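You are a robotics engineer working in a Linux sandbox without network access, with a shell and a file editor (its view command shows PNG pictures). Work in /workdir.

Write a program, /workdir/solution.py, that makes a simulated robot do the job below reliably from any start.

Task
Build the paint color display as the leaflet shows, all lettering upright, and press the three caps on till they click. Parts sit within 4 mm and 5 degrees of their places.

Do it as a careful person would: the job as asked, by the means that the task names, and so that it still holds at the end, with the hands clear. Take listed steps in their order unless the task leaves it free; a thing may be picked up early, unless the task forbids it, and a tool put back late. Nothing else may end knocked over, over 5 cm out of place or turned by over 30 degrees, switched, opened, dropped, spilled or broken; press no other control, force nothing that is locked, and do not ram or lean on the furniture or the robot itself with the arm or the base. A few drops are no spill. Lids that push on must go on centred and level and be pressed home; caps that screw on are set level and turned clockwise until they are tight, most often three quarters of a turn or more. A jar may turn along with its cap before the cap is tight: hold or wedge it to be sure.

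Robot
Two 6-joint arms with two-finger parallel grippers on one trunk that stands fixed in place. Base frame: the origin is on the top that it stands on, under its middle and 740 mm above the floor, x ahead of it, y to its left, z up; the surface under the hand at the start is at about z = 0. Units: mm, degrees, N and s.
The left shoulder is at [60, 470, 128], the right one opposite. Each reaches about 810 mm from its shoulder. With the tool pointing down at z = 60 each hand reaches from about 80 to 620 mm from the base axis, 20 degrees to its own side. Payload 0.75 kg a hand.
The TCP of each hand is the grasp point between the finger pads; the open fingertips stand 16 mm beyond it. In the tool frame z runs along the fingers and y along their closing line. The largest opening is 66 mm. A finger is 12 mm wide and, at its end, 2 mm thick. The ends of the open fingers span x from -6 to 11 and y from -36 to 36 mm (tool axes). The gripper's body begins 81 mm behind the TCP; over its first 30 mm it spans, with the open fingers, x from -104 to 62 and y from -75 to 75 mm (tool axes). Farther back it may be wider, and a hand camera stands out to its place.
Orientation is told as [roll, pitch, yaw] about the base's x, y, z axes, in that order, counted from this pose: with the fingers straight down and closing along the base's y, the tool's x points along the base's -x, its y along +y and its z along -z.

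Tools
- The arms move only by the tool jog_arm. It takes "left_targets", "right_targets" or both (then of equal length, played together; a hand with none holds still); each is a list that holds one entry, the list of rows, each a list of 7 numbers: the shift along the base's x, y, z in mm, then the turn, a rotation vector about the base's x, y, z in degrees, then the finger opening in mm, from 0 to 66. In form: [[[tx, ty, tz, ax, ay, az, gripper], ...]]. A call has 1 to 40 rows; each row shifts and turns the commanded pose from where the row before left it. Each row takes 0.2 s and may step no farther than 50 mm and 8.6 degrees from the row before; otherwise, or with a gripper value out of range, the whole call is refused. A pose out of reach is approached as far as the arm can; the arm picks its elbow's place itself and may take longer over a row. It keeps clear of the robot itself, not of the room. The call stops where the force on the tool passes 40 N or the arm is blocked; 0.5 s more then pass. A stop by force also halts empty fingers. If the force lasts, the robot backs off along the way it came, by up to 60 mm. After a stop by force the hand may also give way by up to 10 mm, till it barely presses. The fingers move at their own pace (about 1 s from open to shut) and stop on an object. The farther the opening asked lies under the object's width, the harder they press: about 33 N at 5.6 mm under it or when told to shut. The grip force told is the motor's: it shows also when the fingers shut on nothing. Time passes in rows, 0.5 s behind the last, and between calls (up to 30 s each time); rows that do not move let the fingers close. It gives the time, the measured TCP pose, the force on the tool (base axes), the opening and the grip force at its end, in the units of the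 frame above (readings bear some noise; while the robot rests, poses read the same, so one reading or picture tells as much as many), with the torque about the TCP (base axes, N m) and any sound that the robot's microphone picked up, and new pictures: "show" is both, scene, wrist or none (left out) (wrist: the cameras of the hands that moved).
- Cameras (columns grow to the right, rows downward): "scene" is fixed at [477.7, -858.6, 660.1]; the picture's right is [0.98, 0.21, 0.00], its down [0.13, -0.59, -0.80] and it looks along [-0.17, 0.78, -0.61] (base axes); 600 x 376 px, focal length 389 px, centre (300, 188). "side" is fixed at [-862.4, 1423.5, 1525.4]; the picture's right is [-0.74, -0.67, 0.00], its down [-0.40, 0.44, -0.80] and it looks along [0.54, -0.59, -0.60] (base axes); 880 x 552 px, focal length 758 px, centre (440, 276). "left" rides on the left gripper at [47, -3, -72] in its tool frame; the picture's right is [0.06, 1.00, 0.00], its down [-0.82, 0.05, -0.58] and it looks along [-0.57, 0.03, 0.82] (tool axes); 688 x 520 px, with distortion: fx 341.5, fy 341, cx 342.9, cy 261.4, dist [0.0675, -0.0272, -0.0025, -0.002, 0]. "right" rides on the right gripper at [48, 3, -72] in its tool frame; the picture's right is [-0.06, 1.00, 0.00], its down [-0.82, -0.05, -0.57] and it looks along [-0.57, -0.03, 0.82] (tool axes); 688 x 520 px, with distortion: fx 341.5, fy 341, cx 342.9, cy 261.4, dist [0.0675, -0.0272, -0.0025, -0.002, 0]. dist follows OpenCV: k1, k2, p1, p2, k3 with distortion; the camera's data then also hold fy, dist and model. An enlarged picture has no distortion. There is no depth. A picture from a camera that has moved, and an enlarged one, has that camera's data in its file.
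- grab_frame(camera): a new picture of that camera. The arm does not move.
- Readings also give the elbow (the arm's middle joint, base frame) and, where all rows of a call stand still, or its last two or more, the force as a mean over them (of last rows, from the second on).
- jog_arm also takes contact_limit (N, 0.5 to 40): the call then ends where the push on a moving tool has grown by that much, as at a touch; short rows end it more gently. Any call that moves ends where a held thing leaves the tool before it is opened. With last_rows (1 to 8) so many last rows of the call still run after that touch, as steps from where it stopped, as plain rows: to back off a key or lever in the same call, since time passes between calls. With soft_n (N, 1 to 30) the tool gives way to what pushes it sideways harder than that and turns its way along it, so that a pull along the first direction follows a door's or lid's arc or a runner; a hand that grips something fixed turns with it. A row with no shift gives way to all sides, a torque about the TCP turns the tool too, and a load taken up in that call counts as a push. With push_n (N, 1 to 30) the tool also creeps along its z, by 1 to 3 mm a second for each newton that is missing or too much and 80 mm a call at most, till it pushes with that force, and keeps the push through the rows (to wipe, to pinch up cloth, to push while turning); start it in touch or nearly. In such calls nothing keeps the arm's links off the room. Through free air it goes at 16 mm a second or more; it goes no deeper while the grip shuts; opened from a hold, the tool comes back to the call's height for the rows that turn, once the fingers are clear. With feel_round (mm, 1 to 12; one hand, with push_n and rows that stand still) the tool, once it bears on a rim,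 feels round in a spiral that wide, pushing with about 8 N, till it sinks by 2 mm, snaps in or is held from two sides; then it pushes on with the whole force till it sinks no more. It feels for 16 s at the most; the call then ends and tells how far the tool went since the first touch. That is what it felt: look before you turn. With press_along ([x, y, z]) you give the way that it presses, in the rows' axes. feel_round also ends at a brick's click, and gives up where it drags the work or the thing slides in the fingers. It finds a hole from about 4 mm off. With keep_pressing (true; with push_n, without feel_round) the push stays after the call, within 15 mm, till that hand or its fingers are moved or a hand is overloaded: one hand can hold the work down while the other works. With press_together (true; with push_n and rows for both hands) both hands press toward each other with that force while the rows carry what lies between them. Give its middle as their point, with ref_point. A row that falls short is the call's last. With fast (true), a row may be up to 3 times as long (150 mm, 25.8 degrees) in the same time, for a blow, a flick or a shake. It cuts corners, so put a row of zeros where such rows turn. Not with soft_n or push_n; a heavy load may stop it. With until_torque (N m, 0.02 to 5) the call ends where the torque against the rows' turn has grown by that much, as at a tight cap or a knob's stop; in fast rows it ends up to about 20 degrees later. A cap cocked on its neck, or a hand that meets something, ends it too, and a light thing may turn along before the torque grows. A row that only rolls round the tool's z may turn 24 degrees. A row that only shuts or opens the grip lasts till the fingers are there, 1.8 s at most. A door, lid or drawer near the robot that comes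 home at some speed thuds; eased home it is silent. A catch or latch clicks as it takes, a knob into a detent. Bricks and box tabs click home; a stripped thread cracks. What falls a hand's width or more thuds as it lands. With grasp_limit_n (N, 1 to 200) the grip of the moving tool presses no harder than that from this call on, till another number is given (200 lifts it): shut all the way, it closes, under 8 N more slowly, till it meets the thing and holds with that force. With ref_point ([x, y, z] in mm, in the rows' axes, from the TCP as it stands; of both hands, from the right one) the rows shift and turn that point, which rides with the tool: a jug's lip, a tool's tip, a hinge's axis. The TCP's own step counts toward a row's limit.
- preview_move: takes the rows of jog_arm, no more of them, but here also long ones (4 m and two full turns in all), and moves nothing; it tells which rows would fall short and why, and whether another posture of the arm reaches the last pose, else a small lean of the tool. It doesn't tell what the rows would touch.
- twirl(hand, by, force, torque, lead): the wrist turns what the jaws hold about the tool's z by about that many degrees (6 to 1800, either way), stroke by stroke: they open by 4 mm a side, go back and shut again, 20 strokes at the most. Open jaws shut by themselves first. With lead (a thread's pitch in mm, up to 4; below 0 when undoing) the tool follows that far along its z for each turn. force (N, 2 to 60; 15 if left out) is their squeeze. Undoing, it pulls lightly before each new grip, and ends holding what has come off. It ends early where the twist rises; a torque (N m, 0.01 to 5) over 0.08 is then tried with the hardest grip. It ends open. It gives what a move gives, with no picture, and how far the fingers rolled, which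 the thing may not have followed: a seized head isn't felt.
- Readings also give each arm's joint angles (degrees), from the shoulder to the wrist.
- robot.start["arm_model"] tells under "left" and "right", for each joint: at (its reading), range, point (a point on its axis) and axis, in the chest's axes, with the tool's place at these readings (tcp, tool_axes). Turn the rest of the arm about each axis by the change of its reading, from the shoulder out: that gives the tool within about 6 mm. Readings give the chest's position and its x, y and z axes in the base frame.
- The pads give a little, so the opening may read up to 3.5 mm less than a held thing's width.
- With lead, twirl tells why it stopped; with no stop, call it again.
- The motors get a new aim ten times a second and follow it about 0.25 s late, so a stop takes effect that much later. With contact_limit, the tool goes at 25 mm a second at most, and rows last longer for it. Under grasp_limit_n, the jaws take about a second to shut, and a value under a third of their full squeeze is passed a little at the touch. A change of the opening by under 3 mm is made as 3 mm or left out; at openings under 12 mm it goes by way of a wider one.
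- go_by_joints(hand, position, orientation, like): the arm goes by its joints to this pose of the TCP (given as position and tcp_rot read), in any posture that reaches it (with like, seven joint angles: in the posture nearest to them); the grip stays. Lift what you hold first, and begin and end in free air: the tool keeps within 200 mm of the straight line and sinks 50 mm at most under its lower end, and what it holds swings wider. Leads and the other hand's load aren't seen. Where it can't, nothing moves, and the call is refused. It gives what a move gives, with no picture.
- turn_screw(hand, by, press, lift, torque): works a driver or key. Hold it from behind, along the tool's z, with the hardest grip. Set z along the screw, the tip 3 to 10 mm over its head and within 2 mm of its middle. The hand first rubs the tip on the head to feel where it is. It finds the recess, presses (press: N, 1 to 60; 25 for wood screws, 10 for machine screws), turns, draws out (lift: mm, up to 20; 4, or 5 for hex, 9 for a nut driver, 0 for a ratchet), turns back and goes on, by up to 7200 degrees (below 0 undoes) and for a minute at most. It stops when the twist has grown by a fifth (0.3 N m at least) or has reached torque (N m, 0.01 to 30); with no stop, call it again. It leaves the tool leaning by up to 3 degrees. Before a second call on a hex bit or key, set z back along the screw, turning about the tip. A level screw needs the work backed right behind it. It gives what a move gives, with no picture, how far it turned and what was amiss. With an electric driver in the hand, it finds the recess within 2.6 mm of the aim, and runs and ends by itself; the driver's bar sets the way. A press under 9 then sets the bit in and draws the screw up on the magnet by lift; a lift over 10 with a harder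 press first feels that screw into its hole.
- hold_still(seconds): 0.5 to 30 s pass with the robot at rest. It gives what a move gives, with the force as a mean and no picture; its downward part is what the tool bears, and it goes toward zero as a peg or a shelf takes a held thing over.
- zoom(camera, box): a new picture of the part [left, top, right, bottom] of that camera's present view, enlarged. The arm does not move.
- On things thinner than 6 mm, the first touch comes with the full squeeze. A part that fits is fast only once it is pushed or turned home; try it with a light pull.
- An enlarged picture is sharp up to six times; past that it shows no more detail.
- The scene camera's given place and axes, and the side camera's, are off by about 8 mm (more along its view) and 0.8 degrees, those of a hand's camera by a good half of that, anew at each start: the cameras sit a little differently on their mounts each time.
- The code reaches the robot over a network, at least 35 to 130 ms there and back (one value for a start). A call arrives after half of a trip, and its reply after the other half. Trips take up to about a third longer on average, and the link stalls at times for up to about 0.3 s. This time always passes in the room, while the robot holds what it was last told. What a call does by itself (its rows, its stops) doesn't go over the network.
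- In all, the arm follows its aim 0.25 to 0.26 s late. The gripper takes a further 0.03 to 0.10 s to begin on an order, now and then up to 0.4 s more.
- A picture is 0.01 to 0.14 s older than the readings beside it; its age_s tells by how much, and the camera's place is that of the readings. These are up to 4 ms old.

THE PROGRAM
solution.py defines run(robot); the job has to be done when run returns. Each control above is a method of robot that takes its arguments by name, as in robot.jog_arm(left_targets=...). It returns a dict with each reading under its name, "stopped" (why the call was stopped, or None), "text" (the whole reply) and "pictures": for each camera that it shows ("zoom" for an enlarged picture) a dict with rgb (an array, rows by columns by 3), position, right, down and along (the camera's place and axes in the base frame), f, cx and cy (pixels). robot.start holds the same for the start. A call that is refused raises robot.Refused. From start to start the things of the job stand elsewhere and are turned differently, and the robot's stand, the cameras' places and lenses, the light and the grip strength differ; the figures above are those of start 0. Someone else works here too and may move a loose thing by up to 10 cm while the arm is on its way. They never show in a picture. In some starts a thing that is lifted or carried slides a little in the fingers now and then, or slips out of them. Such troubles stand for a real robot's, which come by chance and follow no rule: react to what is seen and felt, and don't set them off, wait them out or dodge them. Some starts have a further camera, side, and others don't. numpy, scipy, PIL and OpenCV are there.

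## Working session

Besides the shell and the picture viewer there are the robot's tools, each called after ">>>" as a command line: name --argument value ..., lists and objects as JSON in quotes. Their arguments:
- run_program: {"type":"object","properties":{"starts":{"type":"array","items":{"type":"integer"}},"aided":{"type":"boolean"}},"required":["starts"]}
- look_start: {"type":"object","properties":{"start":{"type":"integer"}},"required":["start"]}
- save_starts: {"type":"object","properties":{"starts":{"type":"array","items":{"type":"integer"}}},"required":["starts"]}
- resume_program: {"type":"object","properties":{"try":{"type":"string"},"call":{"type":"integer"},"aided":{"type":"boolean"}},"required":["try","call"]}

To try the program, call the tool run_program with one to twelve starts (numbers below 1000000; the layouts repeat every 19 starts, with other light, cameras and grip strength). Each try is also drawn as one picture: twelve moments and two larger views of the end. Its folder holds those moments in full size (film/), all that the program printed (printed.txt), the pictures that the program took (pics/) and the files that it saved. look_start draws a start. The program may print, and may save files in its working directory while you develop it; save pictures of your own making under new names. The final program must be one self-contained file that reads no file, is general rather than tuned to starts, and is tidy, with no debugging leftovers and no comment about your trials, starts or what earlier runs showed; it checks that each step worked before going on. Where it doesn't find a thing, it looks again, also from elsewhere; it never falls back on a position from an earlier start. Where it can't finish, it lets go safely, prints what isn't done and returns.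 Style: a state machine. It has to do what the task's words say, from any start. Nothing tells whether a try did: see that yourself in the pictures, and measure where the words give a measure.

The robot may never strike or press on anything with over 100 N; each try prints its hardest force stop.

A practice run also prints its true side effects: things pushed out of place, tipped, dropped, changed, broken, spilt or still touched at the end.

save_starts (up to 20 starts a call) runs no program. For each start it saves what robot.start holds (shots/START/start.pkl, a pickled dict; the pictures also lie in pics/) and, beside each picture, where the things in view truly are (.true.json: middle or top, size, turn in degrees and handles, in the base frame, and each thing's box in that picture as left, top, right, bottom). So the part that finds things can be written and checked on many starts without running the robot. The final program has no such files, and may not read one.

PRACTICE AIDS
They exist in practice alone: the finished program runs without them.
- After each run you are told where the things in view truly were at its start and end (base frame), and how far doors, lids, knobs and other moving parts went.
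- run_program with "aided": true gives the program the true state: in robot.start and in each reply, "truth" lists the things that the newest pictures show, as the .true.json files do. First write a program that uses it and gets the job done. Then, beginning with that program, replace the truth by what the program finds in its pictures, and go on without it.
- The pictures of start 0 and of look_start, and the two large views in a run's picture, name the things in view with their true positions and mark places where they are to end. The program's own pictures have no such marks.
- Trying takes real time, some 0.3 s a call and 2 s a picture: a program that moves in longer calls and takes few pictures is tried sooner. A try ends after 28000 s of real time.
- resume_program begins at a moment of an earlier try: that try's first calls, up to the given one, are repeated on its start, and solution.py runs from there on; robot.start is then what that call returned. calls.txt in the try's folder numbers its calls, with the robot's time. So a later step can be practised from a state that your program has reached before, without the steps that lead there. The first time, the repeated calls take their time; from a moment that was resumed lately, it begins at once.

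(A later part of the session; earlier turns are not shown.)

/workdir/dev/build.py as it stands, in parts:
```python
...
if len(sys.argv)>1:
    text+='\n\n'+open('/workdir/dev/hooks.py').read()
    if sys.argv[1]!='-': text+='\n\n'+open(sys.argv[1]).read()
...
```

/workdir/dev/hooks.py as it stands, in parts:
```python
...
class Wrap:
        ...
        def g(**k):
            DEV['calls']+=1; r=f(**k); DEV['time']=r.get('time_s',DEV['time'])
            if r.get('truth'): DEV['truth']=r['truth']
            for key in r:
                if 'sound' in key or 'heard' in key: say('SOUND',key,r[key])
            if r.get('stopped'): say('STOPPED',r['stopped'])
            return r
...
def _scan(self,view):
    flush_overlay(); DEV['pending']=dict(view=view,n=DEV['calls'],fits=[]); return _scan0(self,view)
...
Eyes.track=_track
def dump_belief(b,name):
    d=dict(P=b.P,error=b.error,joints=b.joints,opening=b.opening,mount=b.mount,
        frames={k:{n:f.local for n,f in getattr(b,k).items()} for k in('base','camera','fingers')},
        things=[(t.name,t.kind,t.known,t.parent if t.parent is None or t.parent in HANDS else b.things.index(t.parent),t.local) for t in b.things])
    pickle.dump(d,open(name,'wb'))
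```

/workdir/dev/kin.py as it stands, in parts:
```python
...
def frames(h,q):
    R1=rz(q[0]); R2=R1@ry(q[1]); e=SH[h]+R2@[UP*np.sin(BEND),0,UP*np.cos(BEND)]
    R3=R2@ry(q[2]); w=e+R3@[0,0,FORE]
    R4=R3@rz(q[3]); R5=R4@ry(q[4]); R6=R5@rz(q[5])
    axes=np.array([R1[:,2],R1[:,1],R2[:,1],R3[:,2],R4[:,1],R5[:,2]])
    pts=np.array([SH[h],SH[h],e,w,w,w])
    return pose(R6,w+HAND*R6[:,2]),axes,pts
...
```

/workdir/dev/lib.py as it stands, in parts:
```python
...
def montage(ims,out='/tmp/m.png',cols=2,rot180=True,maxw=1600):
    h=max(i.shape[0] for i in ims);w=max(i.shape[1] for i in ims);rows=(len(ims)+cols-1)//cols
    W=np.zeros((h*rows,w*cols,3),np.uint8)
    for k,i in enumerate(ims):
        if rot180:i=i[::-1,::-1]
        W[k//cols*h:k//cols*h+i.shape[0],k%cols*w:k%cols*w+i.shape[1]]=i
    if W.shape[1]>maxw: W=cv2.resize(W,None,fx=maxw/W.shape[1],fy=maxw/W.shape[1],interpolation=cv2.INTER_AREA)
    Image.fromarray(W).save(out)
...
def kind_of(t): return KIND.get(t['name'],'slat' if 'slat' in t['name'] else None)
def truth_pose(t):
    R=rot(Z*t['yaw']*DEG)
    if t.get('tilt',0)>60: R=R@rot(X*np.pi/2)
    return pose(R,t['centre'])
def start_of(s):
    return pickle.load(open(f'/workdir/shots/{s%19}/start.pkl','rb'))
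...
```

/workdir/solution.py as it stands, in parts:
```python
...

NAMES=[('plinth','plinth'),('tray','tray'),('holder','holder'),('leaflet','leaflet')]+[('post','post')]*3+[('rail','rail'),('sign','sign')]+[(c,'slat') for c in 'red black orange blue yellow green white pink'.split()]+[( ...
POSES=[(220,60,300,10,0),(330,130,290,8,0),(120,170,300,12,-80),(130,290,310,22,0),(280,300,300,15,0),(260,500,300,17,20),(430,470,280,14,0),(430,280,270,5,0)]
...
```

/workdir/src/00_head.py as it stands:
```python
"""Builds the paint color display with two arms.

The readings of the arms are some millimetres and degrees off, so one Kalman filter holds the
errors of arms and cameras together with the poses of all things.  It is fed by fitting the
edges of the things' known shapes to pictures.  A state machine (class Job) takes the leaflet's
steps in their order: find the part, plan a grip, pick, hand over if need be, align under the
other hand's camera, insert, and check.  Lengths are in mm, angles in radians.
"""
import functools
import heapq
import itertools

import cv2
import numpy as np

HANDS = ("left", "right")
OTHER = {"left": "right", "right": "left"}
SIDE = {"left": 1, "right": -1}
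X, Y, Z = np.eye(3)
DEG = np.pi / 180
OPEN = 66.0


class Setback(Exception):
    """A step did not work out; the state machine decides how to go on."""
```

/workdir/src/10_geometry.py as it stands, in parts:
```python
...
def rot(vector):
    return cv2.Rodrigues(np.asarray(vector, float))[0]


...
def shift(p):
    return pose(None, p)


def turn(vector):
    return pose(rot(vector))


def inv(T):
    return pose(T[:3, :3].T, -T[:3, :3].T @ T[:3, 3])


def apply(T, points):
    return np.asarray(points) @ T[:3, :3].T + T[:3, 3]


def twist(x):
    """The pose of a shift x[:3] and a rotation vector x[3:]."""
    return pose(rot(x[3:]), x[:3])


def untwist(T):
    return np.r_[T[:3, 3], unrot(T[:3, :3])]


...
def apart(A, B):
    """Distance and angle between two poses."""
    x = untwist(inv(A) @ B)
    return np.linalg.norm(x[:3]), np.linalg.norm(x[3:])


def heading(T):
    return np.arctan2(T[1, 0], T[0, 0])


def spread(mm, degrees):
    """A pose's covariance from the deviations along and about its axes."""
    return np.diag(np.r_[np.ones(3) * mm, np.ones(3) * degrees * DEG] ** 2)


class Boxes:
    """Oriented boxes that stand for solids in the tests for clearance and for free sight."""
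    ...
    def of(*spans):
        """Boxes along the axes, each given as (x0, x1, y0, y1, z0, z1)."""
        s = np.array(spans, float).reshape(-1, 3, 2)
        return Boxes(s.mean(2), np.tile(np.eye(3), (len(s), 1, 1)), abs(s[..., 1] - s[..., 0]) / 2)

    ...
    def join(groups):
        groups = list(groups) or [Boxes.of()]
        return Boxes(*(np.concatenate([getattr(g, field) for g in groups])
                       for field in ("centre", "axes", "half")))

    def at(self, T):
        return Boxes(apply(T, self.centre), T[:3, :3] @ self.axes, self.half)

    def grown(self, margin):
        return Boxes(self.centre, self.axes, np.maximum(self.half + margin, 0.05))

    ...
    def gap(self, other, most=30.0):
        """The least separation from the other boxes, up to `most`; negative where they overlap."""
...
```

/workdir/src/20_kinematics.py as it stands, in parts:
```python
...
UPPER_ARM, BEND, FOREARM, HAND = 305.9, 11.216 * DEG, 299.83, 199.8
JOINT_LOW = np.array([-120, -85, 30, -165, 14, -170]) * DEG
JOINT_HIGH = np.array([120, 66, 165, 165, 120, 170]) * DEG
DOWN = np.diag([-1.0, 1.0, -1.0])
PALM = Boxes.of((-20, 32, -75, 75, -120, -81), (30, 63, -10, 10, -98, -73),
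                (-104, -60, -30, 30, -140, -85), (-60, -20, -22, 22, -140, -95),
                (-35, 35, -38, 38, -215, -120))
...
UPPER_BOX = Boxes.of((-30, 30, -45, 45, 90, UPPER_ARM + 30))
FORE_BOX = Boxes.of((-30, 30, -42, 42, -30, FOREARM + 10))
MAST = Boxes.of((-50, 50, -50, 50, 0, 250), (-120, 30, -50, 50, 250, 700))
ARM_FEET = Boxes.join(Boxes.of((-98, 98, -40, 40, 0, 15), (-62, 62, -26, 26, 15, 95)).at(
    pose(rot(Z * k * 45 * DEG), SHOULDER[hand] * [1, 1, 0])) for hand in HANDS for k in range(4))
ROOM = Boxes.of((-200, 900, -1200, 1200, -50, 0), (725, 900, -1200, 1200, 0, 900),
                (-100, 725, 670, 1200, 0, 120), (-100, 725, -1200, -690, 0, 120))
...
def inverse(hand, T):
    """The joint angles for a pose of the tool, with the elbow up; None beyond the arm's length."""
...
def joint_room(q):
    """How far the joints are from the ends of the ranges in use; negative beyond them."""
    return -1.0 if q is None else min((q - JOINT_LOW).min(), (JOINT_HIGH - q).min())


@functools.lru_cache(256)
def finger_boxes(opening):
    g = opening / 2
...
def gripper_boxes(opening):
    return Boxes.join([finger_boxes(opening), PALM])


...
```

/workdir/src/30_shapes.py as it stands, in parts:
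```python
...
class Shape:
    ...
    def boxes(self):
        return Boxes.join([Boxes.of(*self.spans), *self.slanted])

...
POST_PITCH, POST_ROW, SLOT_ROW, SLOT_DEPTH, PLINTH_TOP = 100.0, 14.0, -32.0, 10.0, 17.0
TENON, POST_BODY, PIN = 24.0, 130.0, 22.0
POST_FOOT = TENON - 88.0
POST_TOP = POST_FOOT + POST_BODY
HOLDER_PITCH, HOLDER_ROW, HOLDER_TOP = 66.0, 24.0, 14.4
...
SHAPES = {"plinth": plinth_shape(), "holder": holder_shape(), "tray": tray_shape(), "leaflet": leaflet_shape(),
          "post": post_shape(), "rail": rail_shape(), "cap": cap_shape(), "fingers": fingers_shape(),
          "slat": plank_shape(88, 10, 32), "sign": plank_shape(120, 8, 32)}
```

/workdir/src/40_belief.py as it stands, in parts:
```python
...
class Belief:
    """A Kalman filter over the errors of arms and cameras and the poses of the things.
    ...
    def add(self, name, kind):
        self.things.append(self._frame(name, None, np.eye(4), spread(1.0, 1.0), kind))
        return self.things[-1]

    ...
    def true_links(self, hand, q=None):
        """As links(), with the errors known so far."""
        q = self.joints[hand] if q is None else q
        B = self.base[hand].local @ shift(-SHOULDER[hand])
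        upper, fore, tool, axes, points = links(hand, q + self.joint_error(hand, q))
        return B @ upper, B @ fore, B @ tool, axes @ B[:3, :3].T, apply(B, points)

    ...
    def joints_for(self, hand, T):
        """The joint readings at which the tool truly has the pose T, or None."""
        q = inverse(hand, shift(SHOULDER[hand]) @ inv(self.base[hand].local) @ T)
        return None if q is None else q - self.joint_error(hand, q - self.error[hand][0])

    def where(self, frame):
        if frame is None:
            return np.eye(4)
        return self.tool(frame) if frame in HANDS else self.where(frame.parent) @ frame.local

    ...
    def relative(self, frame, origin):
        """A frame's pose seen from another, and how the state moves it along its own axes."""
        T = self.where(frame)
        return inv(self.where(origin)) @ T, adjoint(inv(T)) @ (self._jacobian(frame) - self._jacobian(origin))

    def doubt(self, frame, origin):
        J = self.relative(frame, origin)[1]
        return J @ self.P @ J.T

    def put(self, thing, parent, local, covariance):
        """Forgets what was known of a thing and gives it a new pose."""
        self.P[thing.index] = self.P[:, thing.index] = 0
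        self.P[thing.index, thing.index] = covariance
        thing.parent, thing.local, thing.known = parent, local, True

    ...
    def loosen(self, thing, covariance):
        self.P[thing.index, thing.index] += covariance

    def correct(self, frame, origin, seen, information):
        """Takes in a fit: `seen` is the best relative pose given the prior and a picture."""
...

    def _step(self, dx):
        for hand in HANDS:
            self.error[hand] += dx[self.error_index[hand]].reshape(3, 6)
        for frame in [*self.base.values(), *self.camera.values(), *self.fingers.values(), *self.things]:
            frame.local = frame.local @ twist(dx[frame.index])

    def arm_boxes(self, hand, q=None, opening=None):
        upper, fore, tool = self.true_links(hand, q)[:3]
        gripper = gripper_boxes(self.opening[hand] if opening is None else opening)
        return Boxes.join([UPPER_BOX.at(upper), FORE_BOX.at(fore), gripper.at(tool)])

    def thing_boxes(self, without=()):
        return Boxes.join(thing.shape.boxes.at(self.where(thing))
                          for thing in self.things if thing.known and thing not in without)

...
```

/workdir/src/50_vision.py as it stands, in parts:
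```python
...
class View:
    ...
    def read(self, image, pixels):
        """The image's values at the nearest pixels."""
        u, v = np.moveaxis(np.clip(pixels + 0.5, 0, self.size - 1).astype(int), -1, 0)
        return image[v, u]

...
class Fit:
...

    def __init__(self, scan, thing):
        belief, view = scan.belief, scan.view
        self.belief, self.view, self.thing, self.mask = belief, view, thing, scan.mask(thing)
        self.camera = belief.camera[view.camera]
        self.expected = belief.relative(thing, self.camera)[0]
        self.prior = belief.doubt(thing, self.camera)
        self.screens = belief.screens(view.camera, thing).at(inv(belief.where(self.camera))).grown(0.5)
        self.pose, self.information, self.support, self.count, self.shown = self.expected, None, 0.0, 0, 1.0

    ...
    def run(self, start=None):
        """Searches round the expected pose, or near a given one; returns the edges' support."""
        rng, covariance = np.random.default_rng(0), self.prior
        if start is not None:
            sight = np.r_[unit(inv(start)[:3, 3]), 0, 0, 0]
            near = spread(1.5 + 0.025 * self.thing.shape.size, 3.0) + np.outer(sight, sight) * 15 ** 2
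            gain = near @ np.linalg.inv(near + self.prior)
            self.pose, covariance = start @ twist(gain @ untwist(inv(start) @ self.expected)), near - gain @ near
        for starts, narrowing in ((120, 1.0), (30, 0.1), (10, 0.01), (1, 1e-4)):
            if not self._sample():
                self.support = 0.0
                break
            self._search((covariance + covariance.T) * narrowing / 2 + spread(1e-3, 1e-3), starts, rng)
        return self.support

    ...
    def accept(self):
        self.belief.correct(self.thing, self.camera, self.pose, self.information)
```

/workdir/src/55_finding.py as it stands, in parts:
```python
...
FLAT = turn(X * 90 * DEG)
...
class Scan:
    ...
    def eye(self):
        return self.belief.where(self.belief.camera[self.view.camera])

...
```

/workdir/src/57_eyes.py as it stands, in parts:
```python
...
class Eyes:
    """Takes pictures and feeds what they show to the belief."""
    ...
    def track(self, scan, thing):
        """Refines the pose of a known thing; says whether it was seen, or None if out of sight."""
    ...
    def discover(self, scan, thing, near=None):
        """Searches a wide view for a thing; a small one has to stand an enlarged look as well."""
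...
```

```bash
cd /workdir; cat >> dev/lib.py <<'E'
import re,json
def truth_of(s):
    out=[];cur=None
    for l in open('/tmp/truth.txt'):
        if l.startswith('start'): cur=int(l.split()[1]); continue
        if cur==s%19:
            m=re.match(r'\s*(.*?)\s+\[(.*?)\] \[(.*?)\] yaw (\S+) tilt (\S+)',l)
            out.append(dict(name=m[1],centre=np.array(eval(m[2])),yaw=float(m[4]),tilt=float(m[5])))
    return out
def load_belief(path,s):
    d=pickle.load(open(path,'rb')); st=start_of(s)
    st=dict(st); st['pictures']={k:v for k,v in st['pictures'].items() if k in d['frames']['camera']}
    if 'side' in d['frames']['camera'] and 'side' not in st['pictures']: st['pictures']['side']=start_of(0)['pictures']['side']
    b=Belief(st)
    for n,k,known,parent,local in d['things']: b.add(n,k)
    for t,(n,k,known,parent,local) in zip(b.things,d['things']):
        t.known,t.local=known,local; t.parent=parent if parent is None or parent in HANDS else b.things[parent]
    b.P,b.error,b.joints,b.opening,b.mount=d['P'],d['error'],d['joints'],d['opening'],d['mount']
    for k,v in d['frames'].items():
        for n,l in v.items(): getattr(b,k)[n].local=l
    b.surveyed=True
    return b
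E
cp /tmp/truth.txt dev/truth.txt; sed -i 's#/tmp/truth.txt#/workdir/dev/truth.txt#' dev/lib.py
cat > dev/cmp.py <<'E'
exec(open('/workdir/dev/lib.py').read())
for run in sys.argv[1:]:
    s=int(run.split('start')[1].strip('/')); b=load_belief(run+'/belief.pkl',s); tr=truth_of(s); rows=[]
    for t in b.things:
        if not t.known: rows.append((t.name,None,0,0)); continue
        T=b.where(t); c=[x for x in tr if kind_of(x)==t.kind and (t.kind!='slat' or x['name'].startswith(t.name))]
        if not c: continue
        x=min(c,key=lambda x:np.linalg.norm(x['centre']-T[:3,3])); d=T[:3,3]-x['centre']
        if t.kind=='cap' and np.linalg.norm(d)>25: print('   third cap?',T[:3,3]); continue
        per=360 if t.kind=='plinth' else 180
        rows.append((t.name,d,0 if t.kind=='cap' else (heading(T)/DEG-x['yaw']+per/2)%per-per/2,np.degrees(np.arccos(abs(T[2,2])))-min(x['tilt'],180-x['tilt'])))
    m=np.median([r[1] for r in rows if r[1] is not None],0)
    print(run,'offset',m,'|',' '.join(f"{n}:MISSING" if d is None else f"{n}:{np.round(d-m).astype(int).tolist()}/{y:.0f}/{tl:.0f}" for n,d,y,tl in rows if d is None or np.linalg.norm(d-m)>4 or abs(y)>2.5 or abs(tl)>4))
E
python dev/cmp.py runs/015*; tail -n 30 runs/015_start12/printed.txt | cut -c1-220
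```

```text
   third cap? [ 214.72 -236.21   11.88]
runs/015_start10 offset [-2.65  1.05  0.33] | sign:[0, 3, 8]/-1/2 white:[1, 1, -4]/0/1
   third cap? [ 449.98 -329.63   12.05]
runs/015_start12 offset [-4.53 -2.46  0.31] | rail:[-1, -23, 0]/0/0
[14 20s]   pic13 right f1522 red:0.81/0.4/2.7mm
[15 20s]   pic14 right f1280 black:0.86/0.5/3.8mm
[16 20s]   pic15 right f1674 yellow:0.68/0.4/3.6mm
[17 20s]   pic16 right f1371 green:0.87/0.6/2.2mm
[20 27s]   pic17 right f2072 cap:0.43/0.2/0.7mm
[23 33s]   pic20 right f342 right:0.90/0.2 plinth:0.85/1.1/5.3mm leaflet:0.91/0.4/0.5mm sign:0.92/0.6/0.2mm green:0.83/1.2/0.6mm rail:0.64/0.4/8.8mm
[24 33s]   pic23 right f342 right:0.90/0.2 plinth:0.68/0.6/0.9mm rail:0.74/1.5/0.6mm sign:0.74/0.7/0.5mm red:0.83/1.2/1.2mm black:0.62/0.6/0.3mm green:0.84/1.4/0.5mm cap:0.60/0.1/0.1mm tray:0.86/0.3/15.6mm
[27 39s]   pic24 right f2078 orange:0.88/0.9/2.4mm
[28 39s]   pic27 right f342 right:0.93/0.2 plinth:0.70/1.1/2.3mm leaflet:0.99/0.0/0.0mm rail:0.72/1.2/0.7mm sign:0.60/1.7/0.8mm cap:0.53/1.5/1.3mm holder:0.77/0.2/11.8mm
[31 44s]   pic28 right f2086 cap:0.43/0.0/1.0mm
[32 44s]   pic31 right f342 right:0.92/0.1 plinth:0.76/0.5/0.8mm holder:0.92/1.5/1.2mm leaflet:0.87/0.1/0.1mm post:0.78/0.7/0.5mm post:0.71/0.9/0.5mm post:0.85/0.8/0.4mm rail:0.57/1.3/0.4mm sign:0.86/0.7/0.2mm cap:0.56/1
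[35 48s]   pic32 right f2030 cap:0.49/0.1/0.4mm
[38 53s]   pic35 right f342 right:0.94/0.1 holder:0.82/0.7/1.4mm post:0.74/1.3/0.3mm post:0.71/1.5/0.3mm post:0.61/0.6/0.2mm rail:0.51/1.7/0.7mm cap:0.65/2.0/0.9mm
[41 57s]   pic38 right f342 right:0.95/0.1 plinth:0.66/0.6/0.8mm holder:0.70/1.2/0.6mm !post:0.40/0.3/0.0mm post:0.62/0.4/0.1mm cap:0.78/1.6/0.8mm cap:0.55/1.6/0.7mm !post:0.47/0.2/0.0mm
[46 67s]   pic41 right f342 right:0.93/0.1 plinth:0.63/0.4/0.5mm leaflet:0.90/0.1/0.0mm cap:0.91/1.4/0.7mm
[49 71s]   pic46 left f342 left:0.93/1.4 plinth:0.70/1.6/47.6mm tray:0.79/1.8/3.6mm leaflet:0.90/0.3/0.2mm rail:0.57/1.9/1.2mm sign:0.61/1.2/0.8mm !red:0.46/1.9/1.2mm black:0.64/2.3/1.4mm orange:0.66/1.2/0.5mm yellow:0.8
[50 71s]   pic49 left f342 left:0.89/0.2 plinth:0.74/0.9/1.3mm tray:0.91/1.0/0.3mm leaflet:0.80/0.1/0.0mm rail:0.63/0.5/0.2mm sign:0.49/1.0/0.3mm red:0.75/1.2/1.1mm yellow:0.55/0.3/0.1mm green:0.74/1.0/0.2mm
[51 71s]   pic50 left f1470 white:0.90/0.9/3.0mm
[54 78s]   pic51 left f2030 pink:0.78/0.7/2.1mm
[57 84s]   pic54 left f342 left:0.91/0.1 plinth:0.65/0.6/1.8mm tray:0.86/0.4/0.5mm holder:0.76/1.4/0.5mm post:0.65/0.6/0.3mm rail:0.63/1.1/0.2mm sign:0.64/0.7/0.2mm red:0.72/1.2/0.4mm !black:0.43/0.9/0.3mm orange:0.61/1.
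[58 84s]   pic57 left f342 left:0.95/0.2 tray:0.86/1.0/2.0mm red:0.70/0.8/0.3mm black:0.62/1.6/0.7mm orange:0.70/0.3/0.1mm yellow:0.60/0.7/0.3mm white:0.75/0.3/0.1mm pink:0.78/0.8/0.5mm cap:0.50/0.7/0.3mm
[61 88s]   pic58 left f1737 blue:0.80/0.5/2.4mm
[64 92s]   pic61 left f342 left:0.97/0.1 tray:0.86/0.7/0.5mm !red:0.45/0.8/0.2mm orange:0.64/1.1/0.4mm blue:0.82/0.7/0.6mm green:0.67/1.0/0.2mm white:0.50/1.1/0.2mm pink:0.85/1.3/1.0mm !red:0.46/0.9/0.1mm
[67 97s]   pic64 left f342 left:0.96/0.1 tray:0.81/0.3/0.4mm red:0.69/0.8/0.3mm white:0.59/0.9/0.1mm
[70 101s]   pic67 left f342 left:0.95/0.1 tray:0.93/0.6/0.6mm blue:0.57/1.7/1.6mm
[73 106s]   pic70 left f342 left:0.96/0.1 plinth:0.84/0.2/0.4mm tray:0.93/1.1/0.7mm leaflet:0.98/0.0/0.0mm blue:0.87/0.8/0.3mm yellow:0.53/0.5/0.2mm pink:0.74/0.5/0.2mm
[74 106s]   pic73 scene f516 plinth:0.83/0.9/17.7mm tray:0.88/0.9/4.1mm holder:0.85/0.6/0.6mm leaflet:0.94/0.3/0.6mm post:0.51/0.7/0.9mm post:0.58/0.3/0.1mm post:0.67/0.4/0.1mm rail:0.74/0.2/0.2mm sign:0.70/0.3/0.3mm bla
[74 106s]   pic74 side f758 plinth:0.78/1.1/17.9mm tray:0.90/0.8/1.0mm holder:0.82/1.7/6.6mm leaflet:0.89/0.3/0.7mm post:0.69/0.6/1.2mm post:0.75/0.6/1.0mm post:0.73/0.9/1.1mm rail:0.68/0.3/0.2mm sign:0.76/0.4/0.1mm blac
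[74 106s] missing [] 71.43382692337036
                                                                                                                                                                                                                            
```

```bash
cd /workdir; cat > dev/ov.py <<'E'
"""python dev/ov.py run n1 n2 ...: montage of overlays"""
exec(open('/workdir/dev/lib.py').read())
ims=[np.array(Image.open(f'/workdir/runs/{sys.argv[1]}/ov/{int(n):04d}.jpg')) for n in sys.argv[2:]]
montage(ims,cols=min(len(ims),2 if len(ims)<5 else 3),rot180=False,maxw=1500)
E
python dev/ov.py 015_start12 20 23 27 46
```

```text
(no output)
```

View /tmp/m.png

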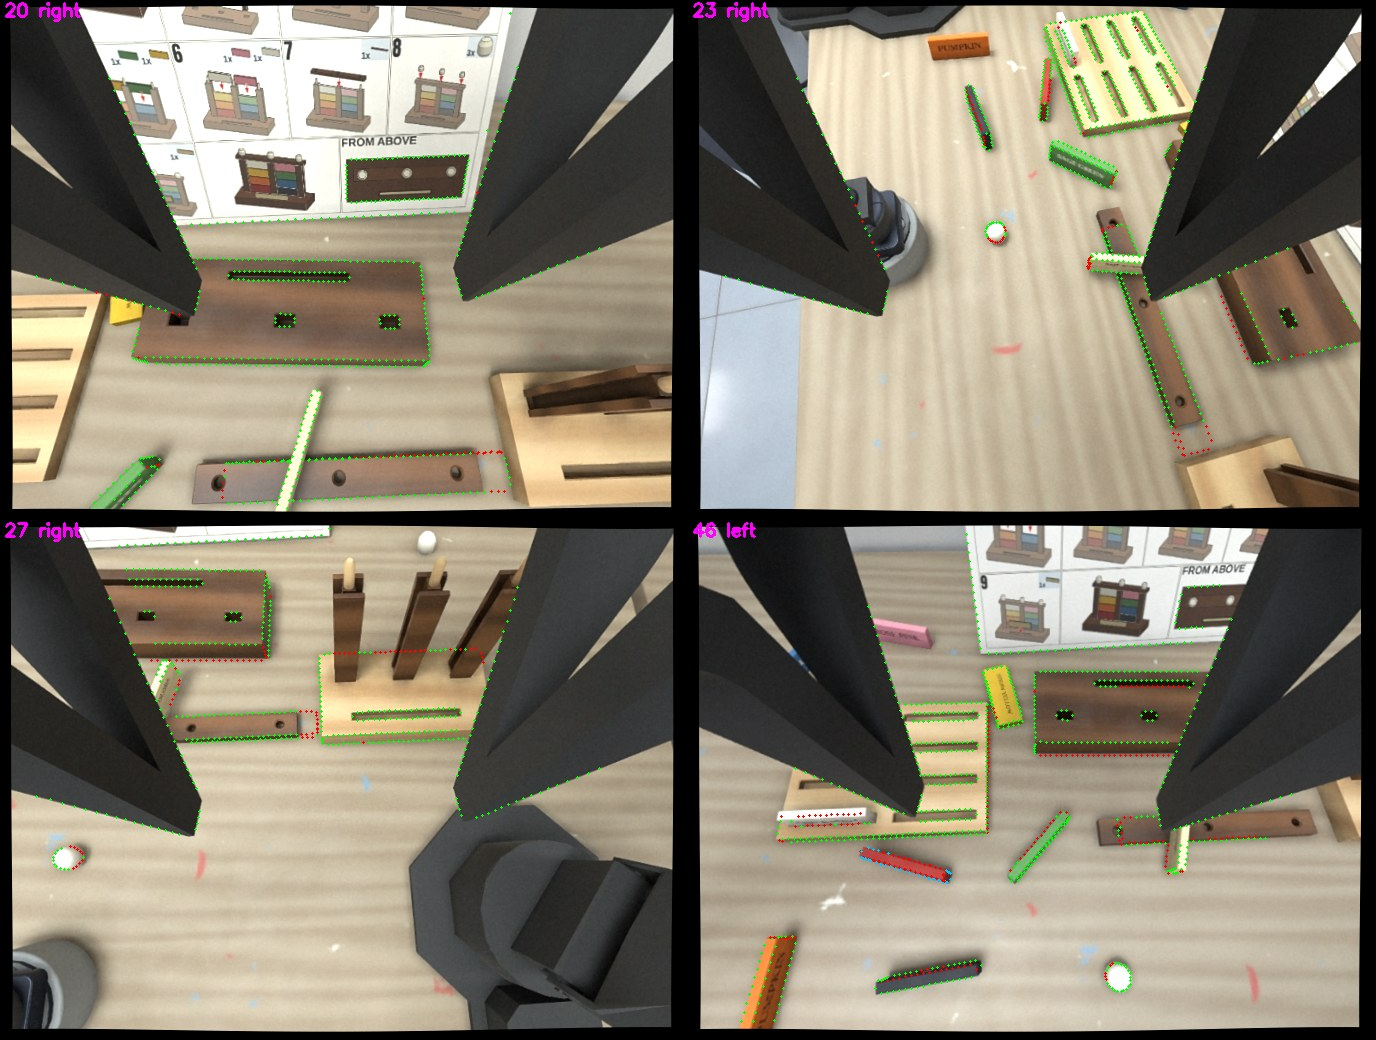

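```bash
cd /workdir; python - <<'E'
def sub(p,a,b):
    s=open(p).read(); assert s.count(a)==1,(p,a,s.count(a)); open(p,'w').write(s.replace(a,b))
sub('src/20_kinematics.py','[-120, -85, 30, -165, 14, -170]','[-120, -85, 22, -165, 14, -170]')
sub('src/40_belief.py','''    def _step(self, dx):''','''    def constrain(self, frame, origin, T, covariance):
        """Takes in that a relative pose is T, to within a covariance."""
        expected, prior = self.relative(frame, origin)[0], self.doubt(frame, origin)
        x = prior @ np.linalg.solve(prior + covariance, untwist(inv(expected) @ T))
        self.correct(frame, origin, expected @ twist(x), np.linalg.inv(covariance))

    def _step(self, dx):''')
sub('src/50_vision.py','''    def __init__(self, scan, thing):
        belief, view = scan.belief, scan.view
''','''    def __init__(self, scan, thing, slack=0.0):
        belief, view, self.slack = scan.belief, scan.view, slack
''')
sub('src/50_vision.py','belief.doubt(thing, self.camera)\n','belief.doubt(thing, self.camera) + slack\n')
sub('src/50_vision.py','1.5 + 0.025 * self','1.5 + 0.04 * self')
sub('src/50_vision.py','''        self.belief.correct(self.thing''','''        self.belief.loosen(self.thing, self.slack)
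        self.belief.correct(self.thing''')
E
cat > src/70_space.py <<'E'
# ---------------------------------------------------------------------------- free space

HAZE = Boxes.of((0, 720, -640, 640, 0, 185), (560, 720, -640, 640, 0, 280))


class Space:
    """What one arm must keep clear of, with the thing that it holds.

    Until the table has been surveyed, the gripper stays above all that may stand on it.
    """

    def __init__(self, belief, hand, without=(), other_arm=True, more=()):
        self.belief, self.hand = belief, hand
        held = [thing for thing in belief.things if thing.parent == hand]
        self.load = Boxes.join(thing.shape.boxes.at(thing.local) for thing in held if thing not in without)
        self.solids = Boxes.join([belief.thing_boxes([*held, *without]), MAST, ARM_FEET, ROOM, *more]
                                 + ([belief.arm_boxes(OTHER[hand]).grown(4)] if other_arm else []))
        self.haze = Boxes.of() if belief.surveyed else HAZE

    def clearance(self, q, opening, finger_bonus=0.0):
        upper, fore, tool = self.belief.true_links(self.hand, q)[:3]
        upper, palm = UPPER_BOX.at(upper), Boxes.join([PALM, self.load]).at(tool)
        fingers = finger_boxes(opening).at(tool)
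        return min(Boxes.join([upper, FORE_BOX.at(fore), palm]).gap(self.solids),
                   fingers.gap(self.solids) + finger_bonus,
                   Boxes.join([palm, fingers]).gap(Boxes.join([upper, self.haze])))

    def cost(self, T, opening):
        """How awkward a pose of the tool is to work in; infinite if it is barred."""
        q = self.belief.joints_for(self.hand, T)
        if strain(q) == np.inf:
            return np.inf
        clearance = self.clearance(q, opening, finger_bonus=5.0)
        return np.inf if clearance < 4.5 else strain(q) + 1.5 * (max(13 - clearance, 0) / 8) ** 2

    def _free(self, a, b, opening, margins):
        """Whether the straight way in the joints is clear; the margin grows away from its ends."""
        length = abs(b - a) @ [550, 550, 450, 220, 250, 120] + 1e-6
        way = 0.0
        while way < length:
            margin = min(16.0, margins[0] + 0.1 * way, margins[1] + 0.1 * (length - way))
            spare = self.clearance(a + (b - a) * way / length, opening) - margin
            if spare < 0:
                return False
            way += max(spare + 0.7 * margin, 6.0)
        return True

    def route(self, goal, opening):
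        """Corners of a clear way to the goal's joint readings: A* over sampled poses."""
        belief, hand, rng = self.belief, self.hand, np.random.default_rng(0)
        start = belief.joints[hand]
        nodes = [start, goal]
        for q, back, up in itertools.product((start, goal), (0, 70), (0, 60, 150)):
            nodes.append(belief.joints_for(hand, shift(Z * up) @ belief.tool(hand, q) @ shift(Z * -back)))
        nodes += [q - np.eye(6)[1] * lift * DEG for q in (start, goal) for lift in (8, 20)]
        for extra in (12, 60):
            for share in rng.uniform(-0.1, 1.1, extra):
                nodes.append(start + share * (goal - start) + rng.normal([0, -20, 0, 0, 0, 0], 22) * DEG)
            nodes = nodes[:2] + [q for q in nodes[2:] if joint_room(q) > 0 and self.clearance(q, opening) > 12]
            margins = [min(16.0, self.clearance(q, opening) - 1.5) for q in nodes]
            queue, closed = [(0.0, 0.0, [0])], set()
            while queue:
                _, cost, path = heapq.heappop(queue)
                last = path[-1]
                if last in closed or (last and not self._free(nodes[path[-2]], nodes[last], opening,
                                                              (margins[path[-2]], margins[last]))):
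                    continue
                if last == 1:
                    return [nodes[k] for k in path[1:]]
                closed.add(last)
                for k in set(range(len(nodes))) - closed:
                    way = cost + 0.15 + np.linalg.norm(nodes[k] - nodes[last])
                    heapq.heappush(queue, (way + np.linalg.norm(nodes[k] - goal), way, path + [k]))
        raise Setback(f"no clear way for the {hand} arm")
E
python - <<'E'
def sub(p,a,b):
    s=open(p).read(); assert s.count(a)==1,(p,a,s.count(a)); open(p,'w').write(s.replace(a,b))
sub('/workdir/src/20_kinematics.py','''@functools.lru_cache(256)
def finger_boxes''','''def strain(q):
    """How awkward a posture is, with the elbow counting most; infinite beyond the ranges in use."""
    if joint_room(q) < 0:
        return np.inf
    lack = np.maximum(1 - np.minimum(q - JOINT_LOW, JOINT_HIGH - q) / ([15, 10, 38, 15, 15, 15] * np.array(DEG)), 0)
    return lack ** 2 @ [1, 1, 3, 1, 1, 1]


@functools.lru_cache(256)
def finger_boxes''')
sub('/workdir/src/00_head.py','import functools\n','import collections\nimport functools\n')
E
cat > src/75_planning.py <<'E'
# ---------------------------------------------------------------------------- grips, seats and plans

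Grip = collections.namedtuple("Grip", "tool width cost")    # the tool's pose in the part's frame
Hold = collections.namedtuple("Hold", "cost hand grip")
Plan = collections.namedtuple("Plan", "cost thing first way place second")

PAD = shift([2.5, 0, 8])
HALF_TURN = turn(Z * np.pi)
SPARE, BACK = 14.0, 70.0    # the opening beyond a part's width, and the length of the approach


@functools.lru_cache(None)
def grips(kind):
    """The ways to hold a kind of part."""
    def family(faces, width, lengthwise, heights, pitches, cost=0.0):
        return [Grip(face @ flip @ shift([x, 0, z]) @ turn(Y * pitch * DEG) @ pose(DOWN) @ inv(PAD), width,
                     cost + (pitch / 60) ** 2 + 0.5 * (x / 40) ** 2 + 0.1 * k)
                for face in faces for flip in (np.eye(4), HALF_TURN) for x in lengthwise
                for k, z in enumerate(heights) for pitch in pitches]

    upright, flat = [np.eye(4)], [FLAT, inv(FLAT)]
    families = {
        "post": lambda: (family(upright, 22, [0], [POST_TOP - 18, POST_TOP - 45], range(-90, 91, 15))
                         + family([turn(Z * 90 * DEG)], 24, [0], [POST_TOP - 18, POST_TOP - 45],
                                  range(-90, 91, 15), 0.3)),
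        "slat": lambda: (family(upright, 10, [-30, -20, -10, 0, 10, 20, 30], [3, 7], range(-60, 61, 12))
                         + family(flat, 32, [-30, -15, 0, 15, 30], [5, 7], range(-30, 31, 15), 1.0)),
        "sign": lambda: (family(upright, 8, [-52, -40, -20, 0, 20, 40, 52], [6, 9], range(-80, 81, 10))
                         + family(flat, 32, [-40, -20, 0, 20, 40], [5.5, 7], range(-30, 31, 15), 1.0)),
        "rail": lambda: family(upright, 28, [-60, -40, -20, 0, 20, 40, 60], [4, 6.5], range(-45, 46, 15)),
        "cap": lambda: family([turn(Z * yaw * DEG) for yaw in range(0, 180, 20)], 23, [0], [0, 2], range(-45, 46, 15))}
    return [grip for grip in families[kind]() if PALM.at(grip.tool).gap(SHAPES[kind].boxes) > 5]


class Seat:
    """A part's place in the plinth's frame.

    `entry` is the height above it at which the part meets its guides, `clear` the height at
    which it is free of all that stands round it, and `tips` are its points that have to go in.
    """

    def __init__(self, name, kind, place, entry, tips, posts=(), clear=None):
        self.name, self.kind, self.place, self.entry, self.posts = name, kind, shift(place), entry, posts
        self.tips, self.clear = np.array(tips, float), entry if clear is None else clear
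        self.thing = None

    def turns(self):
        return [turn(Z * yaw * DEG) for yaw in range(0, 360, 30 if self.kind == "cap" else 180)]

    def pose(self, belief, plinth):
        """The place on the table, shifted and turned to suit the tops of the posts that guide it."""
        T = self.place
        if self.posts:
            tops = np.array([apply(belief.relative(seat.thing, plinth)[0], Z * POST_TOP) for seat in self.posts])
            span = tops[-1] - tops[0]
            T = pose(rot(Z * np.arctan2(span[1], span[0])), [*tops.mean(0)[:2], T[2, 3]])
        return belief.where(plinth) @ T


def leaflet_steps():
    """The seats in the leaflet's order.  Seen from the sign's side, the left bay is at -x."""
    top = PLINTH_TOP + POST_BODY
    posts = [Seat("post", "post", (k * POST_PITCH, POST_ROW, PLINTH_TOP - POST_FOOT), TENON,
                  [(-9, 0, -88), (9, 0, -88)]) for k in (-1, 0, 1)]
    rows = (("red", "black"), ("orange", "blue"), ("yellow", "green"), ("white", "pink"))
    slats = [Seat(colour, "slat", ((bay - 0.5) * POST_PITCH, POST_ROW, PLINTH_TOP + 16 + 32 * row),
                  POST_BODY - 32 * row, [(-44, 0, -16), (44, 0, -16)], posts[bay:bay + 2], POST_BODY + PIN - 32 * row)
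             for row, colours in enumerate(rows) for bay, colour in enumerate(colours)]
    rail = Seat("rail", "rail", (0, POST_ROW, top + 6), PIN, [(-100, 0, -6), (100, 0, -6)], posts)
    caps = [Seat("cap", "cap", (post.place[0, 3], POST_ROW, top + 23.5), PIN - 12, [(0, 0, -11.5)], [post])
            for post in posts]
    sign = Seat("sign", "sign", (0, SLOT_ROW, PLINTH_TOP - SLOT_DEPTH + 16), SLOT_DEPTH, [(-60, 0, -16), (60, 0, -16)])
    return posts + slats + [rail] + caps + [sign]


class Planner:
    """Chooses hand and grip for a part, and a way from hand to hand where one grip will not do."""

    def __init__(self, belief, plinth, thing, more=()):
        self.belief, self.plinth, self.thing, self.more = belief, plinth, thing, more
        self.spaces = {hand: Space(belief, hand, [thing], other_arm=False, more=more) for hand in HANDS}

    def _standing(self, hand, grip, T):
        """The cost of picking up or setting down the part at the pose T."""
        tool, space = T @ grip.tool, self.spaces[hand]
        cost = space.cost(tool, grip.width + SPARE) if tool[2, 2] < 0.1 else np.inf
        for other in (tool @ shift(Z * -BACK / 2), tool @ shift(Z * -BACK), shift(Z * 40) @ tool):
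            cost = cost if cost == np.inf else max(cost, space.cost(other, grip.width + SPARE))
        return 0.6 * cost

    def picks(self):
        """The holds with which the part can be taken, best first; its present one if it is held."""
        thing = self.thing
        if thing.parent in HANDS:
            return [Hold(0.0, thing.parent, Grip(inv(thing.local), self.belief.opening[thing.parent] + 1.5, 0.0))]
        T = self.belief.where(thing)
        holds = [Hold(self._standing(hand, grip, T) + 0.3 * grip.cost, hand, grip)
                 for hand in HANDS for grip in grips(thing.kind)]
        return sorted((hold for hold in holds if hold.cost < np.inf), key=lambda hold: hold.cost)

    def placing(self, seat, hand, grip):
        """The cost of seating the part with a hold, its best turn there, and the height to let go at."""
        best, space, T = (np.inf, None, None), self.spaces[hand], seat.pose(self.belief, self.plinth)
        for spin in seat.turns():
            tool = T @ spin @ grip.tool
            cost = max(strain(inverse(hand, shift(Z * height) @ tool)) for height in (seat.entry, seat.clear + 15))
            heights = np.linspace(seat.entry - 20, 0, int(seat.entry // 8)) if seat.kind == "slat" else [0.0]
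            for height in heights if cost < best[0] else []:
                here = space.cost(shift(Z * height) @ tool, grip.width + 8)
                if here == np.inf:
                    break
                total = cost + 0.5 * here + height / 50 + 0.7 * grip.cost
                best = min(best, (total, spin, height), key=lambda entry: entry[0])
        return best

    def _placings(self, seat):
        holds = [Hold(self.placing(seat, hand, grip)[0], hand, grip) for hand in HANDS for grip in grips(seat.kind)]
        return sorted((hold for hold in holds if hold.cost < np.inf), key=lambda hold: hold.cost)

    def _spots(self):
        """Poses at which the part could rest on the table with room round it."""
        rng, solids, spots = np.random.default_rng(0), self.spaces["left"].solids, []
        solids = Boxes(*(field[solids.centre[:, 2] > 0] for field in (solids.centre, solids.axes, solids.half)))
        shape = self.thing.shape
        for x, y, yaw in rng.uniform([70, -380, 0], [540, 380, 2 * np.pi], (900, 3)):
            T = pose(rot(Z * yaw), [x, y, shape.size[2] / 2])
            if shape.boxes.at(T).gap(solids) > 22:
                spots.append(T)
        return spots

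    @staticmethod
    def _airy_places():
        rng = np.random.default_rng(0)
        return [pose(rot(Z * rng.uniform(0, 2 * np.pi)) @ rot(rng.normal(0, [0.7, 0.5, 0])),
                     rng.uniform([150, -130, 150], [450, 130, 330])) for _ in range(500)]

    def _ranked(self, firsts, seconds, places, suits):
        """Pairs of holds with a place, in the order of their costs as far as the postures tell them."""
        tables = [np.array([[hold.cost + 0.6 * strain(inverse(hold.hand, T @ hold.grip.tool)) for T in places]
                            for hold in holds]).reshape(len(holds), len(places)) for holds in (firsts, seconds)]
        barred = np.array([[0 if suits(a, b) else np.inf for b in seconds] for a in firsts])
        costs = tables[0][:, None] + tables[1][None] + barred.reshape(len(firsts), len(seconds), 1)
        for index in np.argsort(costs, None)[:20000]:
            i, j, k = np.unravel_index(index, costs.shape)
            if costs[i, j, k] < np.inf:
                yield costs[i, j, k], i, j, k

    def _best(self, way, firsts, seconds, places, suits, cost_of):
        best, looked = Plan(np.inf, self.thing, None, way, None, None), 0
        for bound, i, j, k in self._ranked(firsts, seconds, places, suits):
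            looked += best.cost < np.inf
            if bound > best.cost or looked > 300:
                break
            cost = firsts[i].cost + seconds[j].cost + cost_of(i, j, k)
            if cost < best.cost:
                best = Plan(cost, self.thing, firsts[i], way, places[k], seconds[j])
        return best

    def by_table(self, firsts, seconds):
        """The best way to set the part down so that it can be taken with one of the second holds."""
        spots = self._spots()
        down = functools.lru_cache(None)(lambda i, k: self._standing(*firsts[i][1:], spots[k]))
        up = functools.lru_cache(None)(lambda j, k: self._standing(*seconds[j][1:], spots[k]))
        return self._best("table", firsts, seconds, spots, lambda a, b: True, lambda i, j, k: down(i, k) + up(j, k))

    @staticmethod
    def _share(first, second):
        """Whether two hands can hold a part at once."""
        return first.hand != second.hand and all(
            gripper_boxes(first.grip.width + SPARE).at(first.grip.tool @ shift(Z * -a)).gap(
                gripper_boxes(second.grip.width + SPARE).at(second.grip.tool @ shift(Z * -b))) > 7
            for a, b in ((0, 0), (0, 30), (30, 0)))

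    def by_air(self, firsts, seconds):
        """The best way to pass the part from hand to hand."""
        places = self._airy_places()

        @functools.lru_cache(None)
        def held(second, index, k):
            _, hand, grip = (seconds if second else firsts)[index]
            tool = places[k] @ grip.tool
            costs = [self.spaces[hand].cost(tool @ shift(Z * -back), OPEN) for back in (0, BACK)]
            return 0.6 * max(costs), self.belief.joints_for(hand, tool)

        def cost_of(i, j, k):
            (first, qa), (second, qb) = held(False, i, k), held(True, j, k)
            if first + second == np.inf:
                return np.inf
            arms = [self.belief.arm_boxes(hold.hand, q, hold.grip.width) for hold, q in ((firsts[i], qa), (seconds[j], qb))]
            return first + second if arms[0].gap(arms[1]) > 7 else np.inf

        return self._best("air", firsts, seconds, places, self._share, cost_of)

    @staticmethod
    def _varied(holds, count):
        """The best holds of each hand, leaving out near twins."""
        chosen = []
        for hold in holds:
            same = [apart(hold.grip.tool, other.grip.tool) for other in chosen if other.hand == hold.hand]
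            if len(same) < count and all(far > 15 or turned > 20 * DEG for far, turned in same):
                chosen.append(hold)
        return chosen

    def plan(self, seat):
        """The best plan that brings the part to its seat."""
        picks = self.picks()
        best = Plan(np.inf, self.thing, None, "seat", None, None)
        for hold in picks:
            if hold.cost < best.cost:
                cost = hold.cost + self.placing(seat, hold.hand, hold.grip)[0]
                best = min(best, best._replace(cost=cost, first=hold), key=lambda plan: plan.cost)
        if best.cost > 3.0 and picks:
            firsts, seconds = self._varied(picks, 24), self._varied(self._placings(seat), 12)
            detours = [(self.by_air, 2.5)] + ([] if seat.kind == "post" else [(self.by_table, 1.5)])
            for search, extra in detours:
                plan = search(firsts, seconds)
                best = min(best, plan._replace(cost=plan.cost + extra), key=lambda plan: plan.cost)
        return best
E
cat > dev/mkbel.py <<'E'
"""offline beliefs for the planner: fixtures from the fixed cameras, the rest from the truth"""
exec(open('/workdir/dev/lib.py').read())
NAMES=[('plinth','plinth'),('tray','tray'),('holder','holder'),('leaflet','leaflet')]+[('post','post')]*3+[('rail','rail'),('sign','sign')]+[(c,'slat') for c in 'red black orange blue yellow green white pink'.split()]+[('cap','cap')]*3
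exec(open('/workdir/dev/hooks.py').read().split('def dump_belief')[1].join(['def dump_belief','']))
import os; os.makedirs('/workdir/dev/bel',exist_ok=True)
for s in range(19):
    st=start_of(s); b=Belief(st)
    for n,k in NAMES: b.add(n,k)
    class R: start=st
    e=Eyes(R,b); tr=truth_of(s)
    for t in b.things:
        c=[x for x in tr if kind_of(x)==t.kind and (t.kind!='slat' or x['name'].startswith(t.name))]
        if c: tr=[x for x in tr if x is not c[0]]; b.put(t,None,truth_pose(c[0]),spread(.5,.5))
    P=b.things[5].local; b.put(b.things[2],None,P@shift([0,-HOLDER_ROW,HOLDER_TOP-93]),spread(1,1))
    for c in('scene','side','left','right'):
        if c in b.camera:
            sc=e._scan(e.frames[c])
            for t in b.things[:3]:
                if t.known: e.track(sc,t)
            for t in(b.things[1],b.things[3]):
                if not t.known: e.discover(sc,t)
    print(s,[(t.name,np.round(t.local[:3,3]).tolist(),round(heading(t.local)/DEG)) if t.known else None for t in(b.things[1],b.things[3])])
    dump_belief(b,f'/workdir/dev/bel/{s}.pkl')
E
python dev/mkbel.py
```

```text
0 [('tray', [355.0, 270.0, 8.0], -90), ('leaflet', [530.0, -91.0, 44.0], -91)]
1 [('tray', [355.0, 271.0, 8.0], -90), ('leaflet', [548.0, -186.0, 44.0], -88)]
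2 [('tray', [355.0, 319.0, 8.0], -90), ('leaflet', [575.0, -131.0, 43.0], -89)]
3 [('tray', [358.0, 317.0, 8.0], -90), ('leaflet', [574.0, -109.0, 44.0], -90)]
4 [('tray', [355.0, 270.0, 8.0], -90), ('leaflet', [558.0, -184.0, 44.0], -90)]
5 [('tray', [354.0, 170.0, 8.0], -90), ('leaflet', [565.0, -256.0, 43.0], -91)]
6 [('tray', [354.0, 271.0, 8.0], -90), ('leaflet', [546.0, -172.0, 44.0], -92)]
7 [('tray', [304.0, 220.0, 8.0], -90), ('leaflet', [476.0, -200.0, 44.0], -91)]
8 [None, ('leaflet', [568.0, -53.0, 43.0], -88)]
9 [('tray', [244.0, 261.0, 8.0], -87), ('leaflet', [467.0, -206.0, 44.0], -88)]
10 [('tray', [304.0, 219.0, 8.0], -90), ('leaflet', [498.0, -262.0, 43.0], -91)]
11 [('tray', [397.0, 370.0, 8.0], -90), ('leaflet', [547.0, -102.0, 44.0], -91)]
12 [('tray', [355.0, 220.0, 8.0], -90), ('leaflet', [561.0, -213.0, 43.0], -88)]
13 [('tray', [254.0, 271.0, 8.0], 90), ('leaflet', [475.0, -178.0, 44.0], -89)]
14 [None, ('leaflet', [550.0, -34.0, 44.0], -93)]
15 [None, ('leaflet', [569.0, -75.0, 44.0], -89)]
16 [('tray', [298.0, 317.0, 8.0], 90), ('leaflet', [526.0, -114.0, 44.0], -90)]
17 [('tray', [305.0, 371.0, 8.0], -90), ('leaflet', [511.0, -56.0, 44.0], -91)]
18 [('tray', [360.0, 320.0, 8.0], -90), ('leaflet', [571.0, -74.0, 43.0], -91)]
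```

```bash
cd /workdir; cat > dev/tplan.py <<'E'
exec(open('/workdir/dev/lib.py').read())
def gd(g):
    T=g.tool@PAD; z=T[:3,2]
    return f"{'E' if g.width==32 else ''}x{T[0,3]:.0f}p{np.degrees(np.arcsin(np.clip(np.hypot(z[0],z[1]) if g.width!=32 else abs(z[0]),0,1))):.0f}"
for s in map(int,sys.argv[1:]):
    b=load_belief(f'/workdir/dev/bel/{s}.pkl',s); pl=b.things[0]; out=[]; t0=time.time()
    for seat in leaflet_steps():
        cands=[t for t in b.things if t.known and t.name==seat.name and t.parent is not pl]
        if not cands: continue
        p=min((Planner(b,pl,t).plan(seat) for t in cands),key=lambda p:p.cost); seat.thing=p.thing
        if p.cost==np.inf: out.append(f'{seat.name}:NONE({len(Planner(b,pl,p.thing).picks())})')
        else:
            last=p.second or p.first; h=Planner(b,pl,p.thing).placing(seat,last.hand,last.grip)[2]
            out.append(f"{seat.name}:{p.cost:.1f}{p.first.hand[0].upper()}{gd(p.first.grip)}"+(f">{p.way}>{last.hand[0].upper()}{gd(last.grip)}" if p.second else '')+(f"h{h:.0f}" if h else ''))
        b.put(p.thing,pl,seat.place,spread(.5,.5))
    print(s,f'{time.time()-t0:.0f}s',' '.join(out),flush=True)
E
(timeout 560 python dev/tplan.py 0 5 12 & timeout 560 python dev/tplan.py 1 15 16; wait)
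```

```text
0 22s post:0.6Rx0p45 post:0.2Rx0p30 post:0.0Rx0p0 red:2.3Lx-10p36h95 black:4.1Lx-20p24>air>REx15p15h37 orange:1.8Lx10p36h64 blue:2.7Lx0p0>table>Rx-20p24h35 yellow:1.6Lx-10p24h33 green:2.5Lx-10p48h46 white:0.8Lx-10p24 pink:1.7Lx0p24>table>Rx10p24 rail:1.0Rx0p30 cap:0.5Lx0p15 cap:0.7Rx0p30 sign:NONE(259)
1 24s post:0.6Rx0p45 post:0.1Rx0p15 post:0.0Rx0p0 red:3.0Lx-20p36h95 black:3.2Lx0p0>table>Rx10p12h51 orange:1.7Lx-10p36h64 blue:0.6Rx-10p12h21 yellow:1.1Lx-10p36h33 green:2.5Lx10p48h46 white:0.4Lx-10p36 pink:1.6Lx0p24>table>Rx0p12 rail:0.6Rx20p15 cap:0.5Lx0p15 cap:1.4Rx0p15 sign:NONE(216)
5 22s post:0.1Rx0p15 post:0.0Rx0p0 post:0.0Rx0p0 red:2.8Lx0p0>table>Rx-10p12h51 black:2.8Lx10p36>table>Rx-10p12h51 orange:2.1Lx0p12>table>Rx-10p12h21 blue:0.6Rx10p12h21 yellow:0.1Rx10p12 green:0.2Rx0p0 white:1.8Rx10p48h14 pink:0.3Rx0p24 rail:0.8Rx40p0 cap:0.5Rx0p15 cap:0.5Rx0p0 sign:NONE(102)
15 22s post:0.0Rx0p0 post:0.0Rx0p0 post:0.0Rx0p0 red:4.6LEx15p0>air>REx-15p15h37 black:2.7Lx-10p12>table>Rx10p12h51 orange:2.3Lx-10p36h64 blue:1.8Rx10p36h64 yellow:2.0Lx10p36h33 green:1.5Lx0p0>table>Rx0p0 white:0.6Lx-10p36 pink:0.0Rx0p12 rail:0.5Rx0p15 cap:0.5Rx0p15 cap:0.9Rx0p15 sign:NONE(131)
16 15s post:0.6Rx0p45 post:0.2Rx0p30 post:0.0Rx0p0 red:1.6Lx-10p12h51 black:2.7Lx-10p36h95 orange:1.0Lx-10p12h21 blue:2.6Lx10p12>table>Rx20p24h35 yellow:0.2Lx-10p12 green:1.7Lx-10p36h39 white:0.2Lx10p12 pink:0.6Lx10p36 rail:0.7Lx0p30 cap:1.2Rx0p45 cap:0.7Rx0p30 sign:NONE(108)
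12 21s post:0.0Rx0p0 post:0.1Rx0p15 post:0.8Rx0p30 red:2.7Rx-10p36h110 black:2.3Rx0p24h95 orange:2.3Lx-20p36>table>Rx10p12h21 blue:2.6Lx10p48h71 yellow:NONE(8) green:0.7Rx20p24h7 white:1.7Lx0p0>table>Rx10p0 pink:0.8Lx10p36h14 rail:0.5Rx0p15 cap:0.2Rx0p0 cap:0.5Rx0p15 sign:NONE(192)
```

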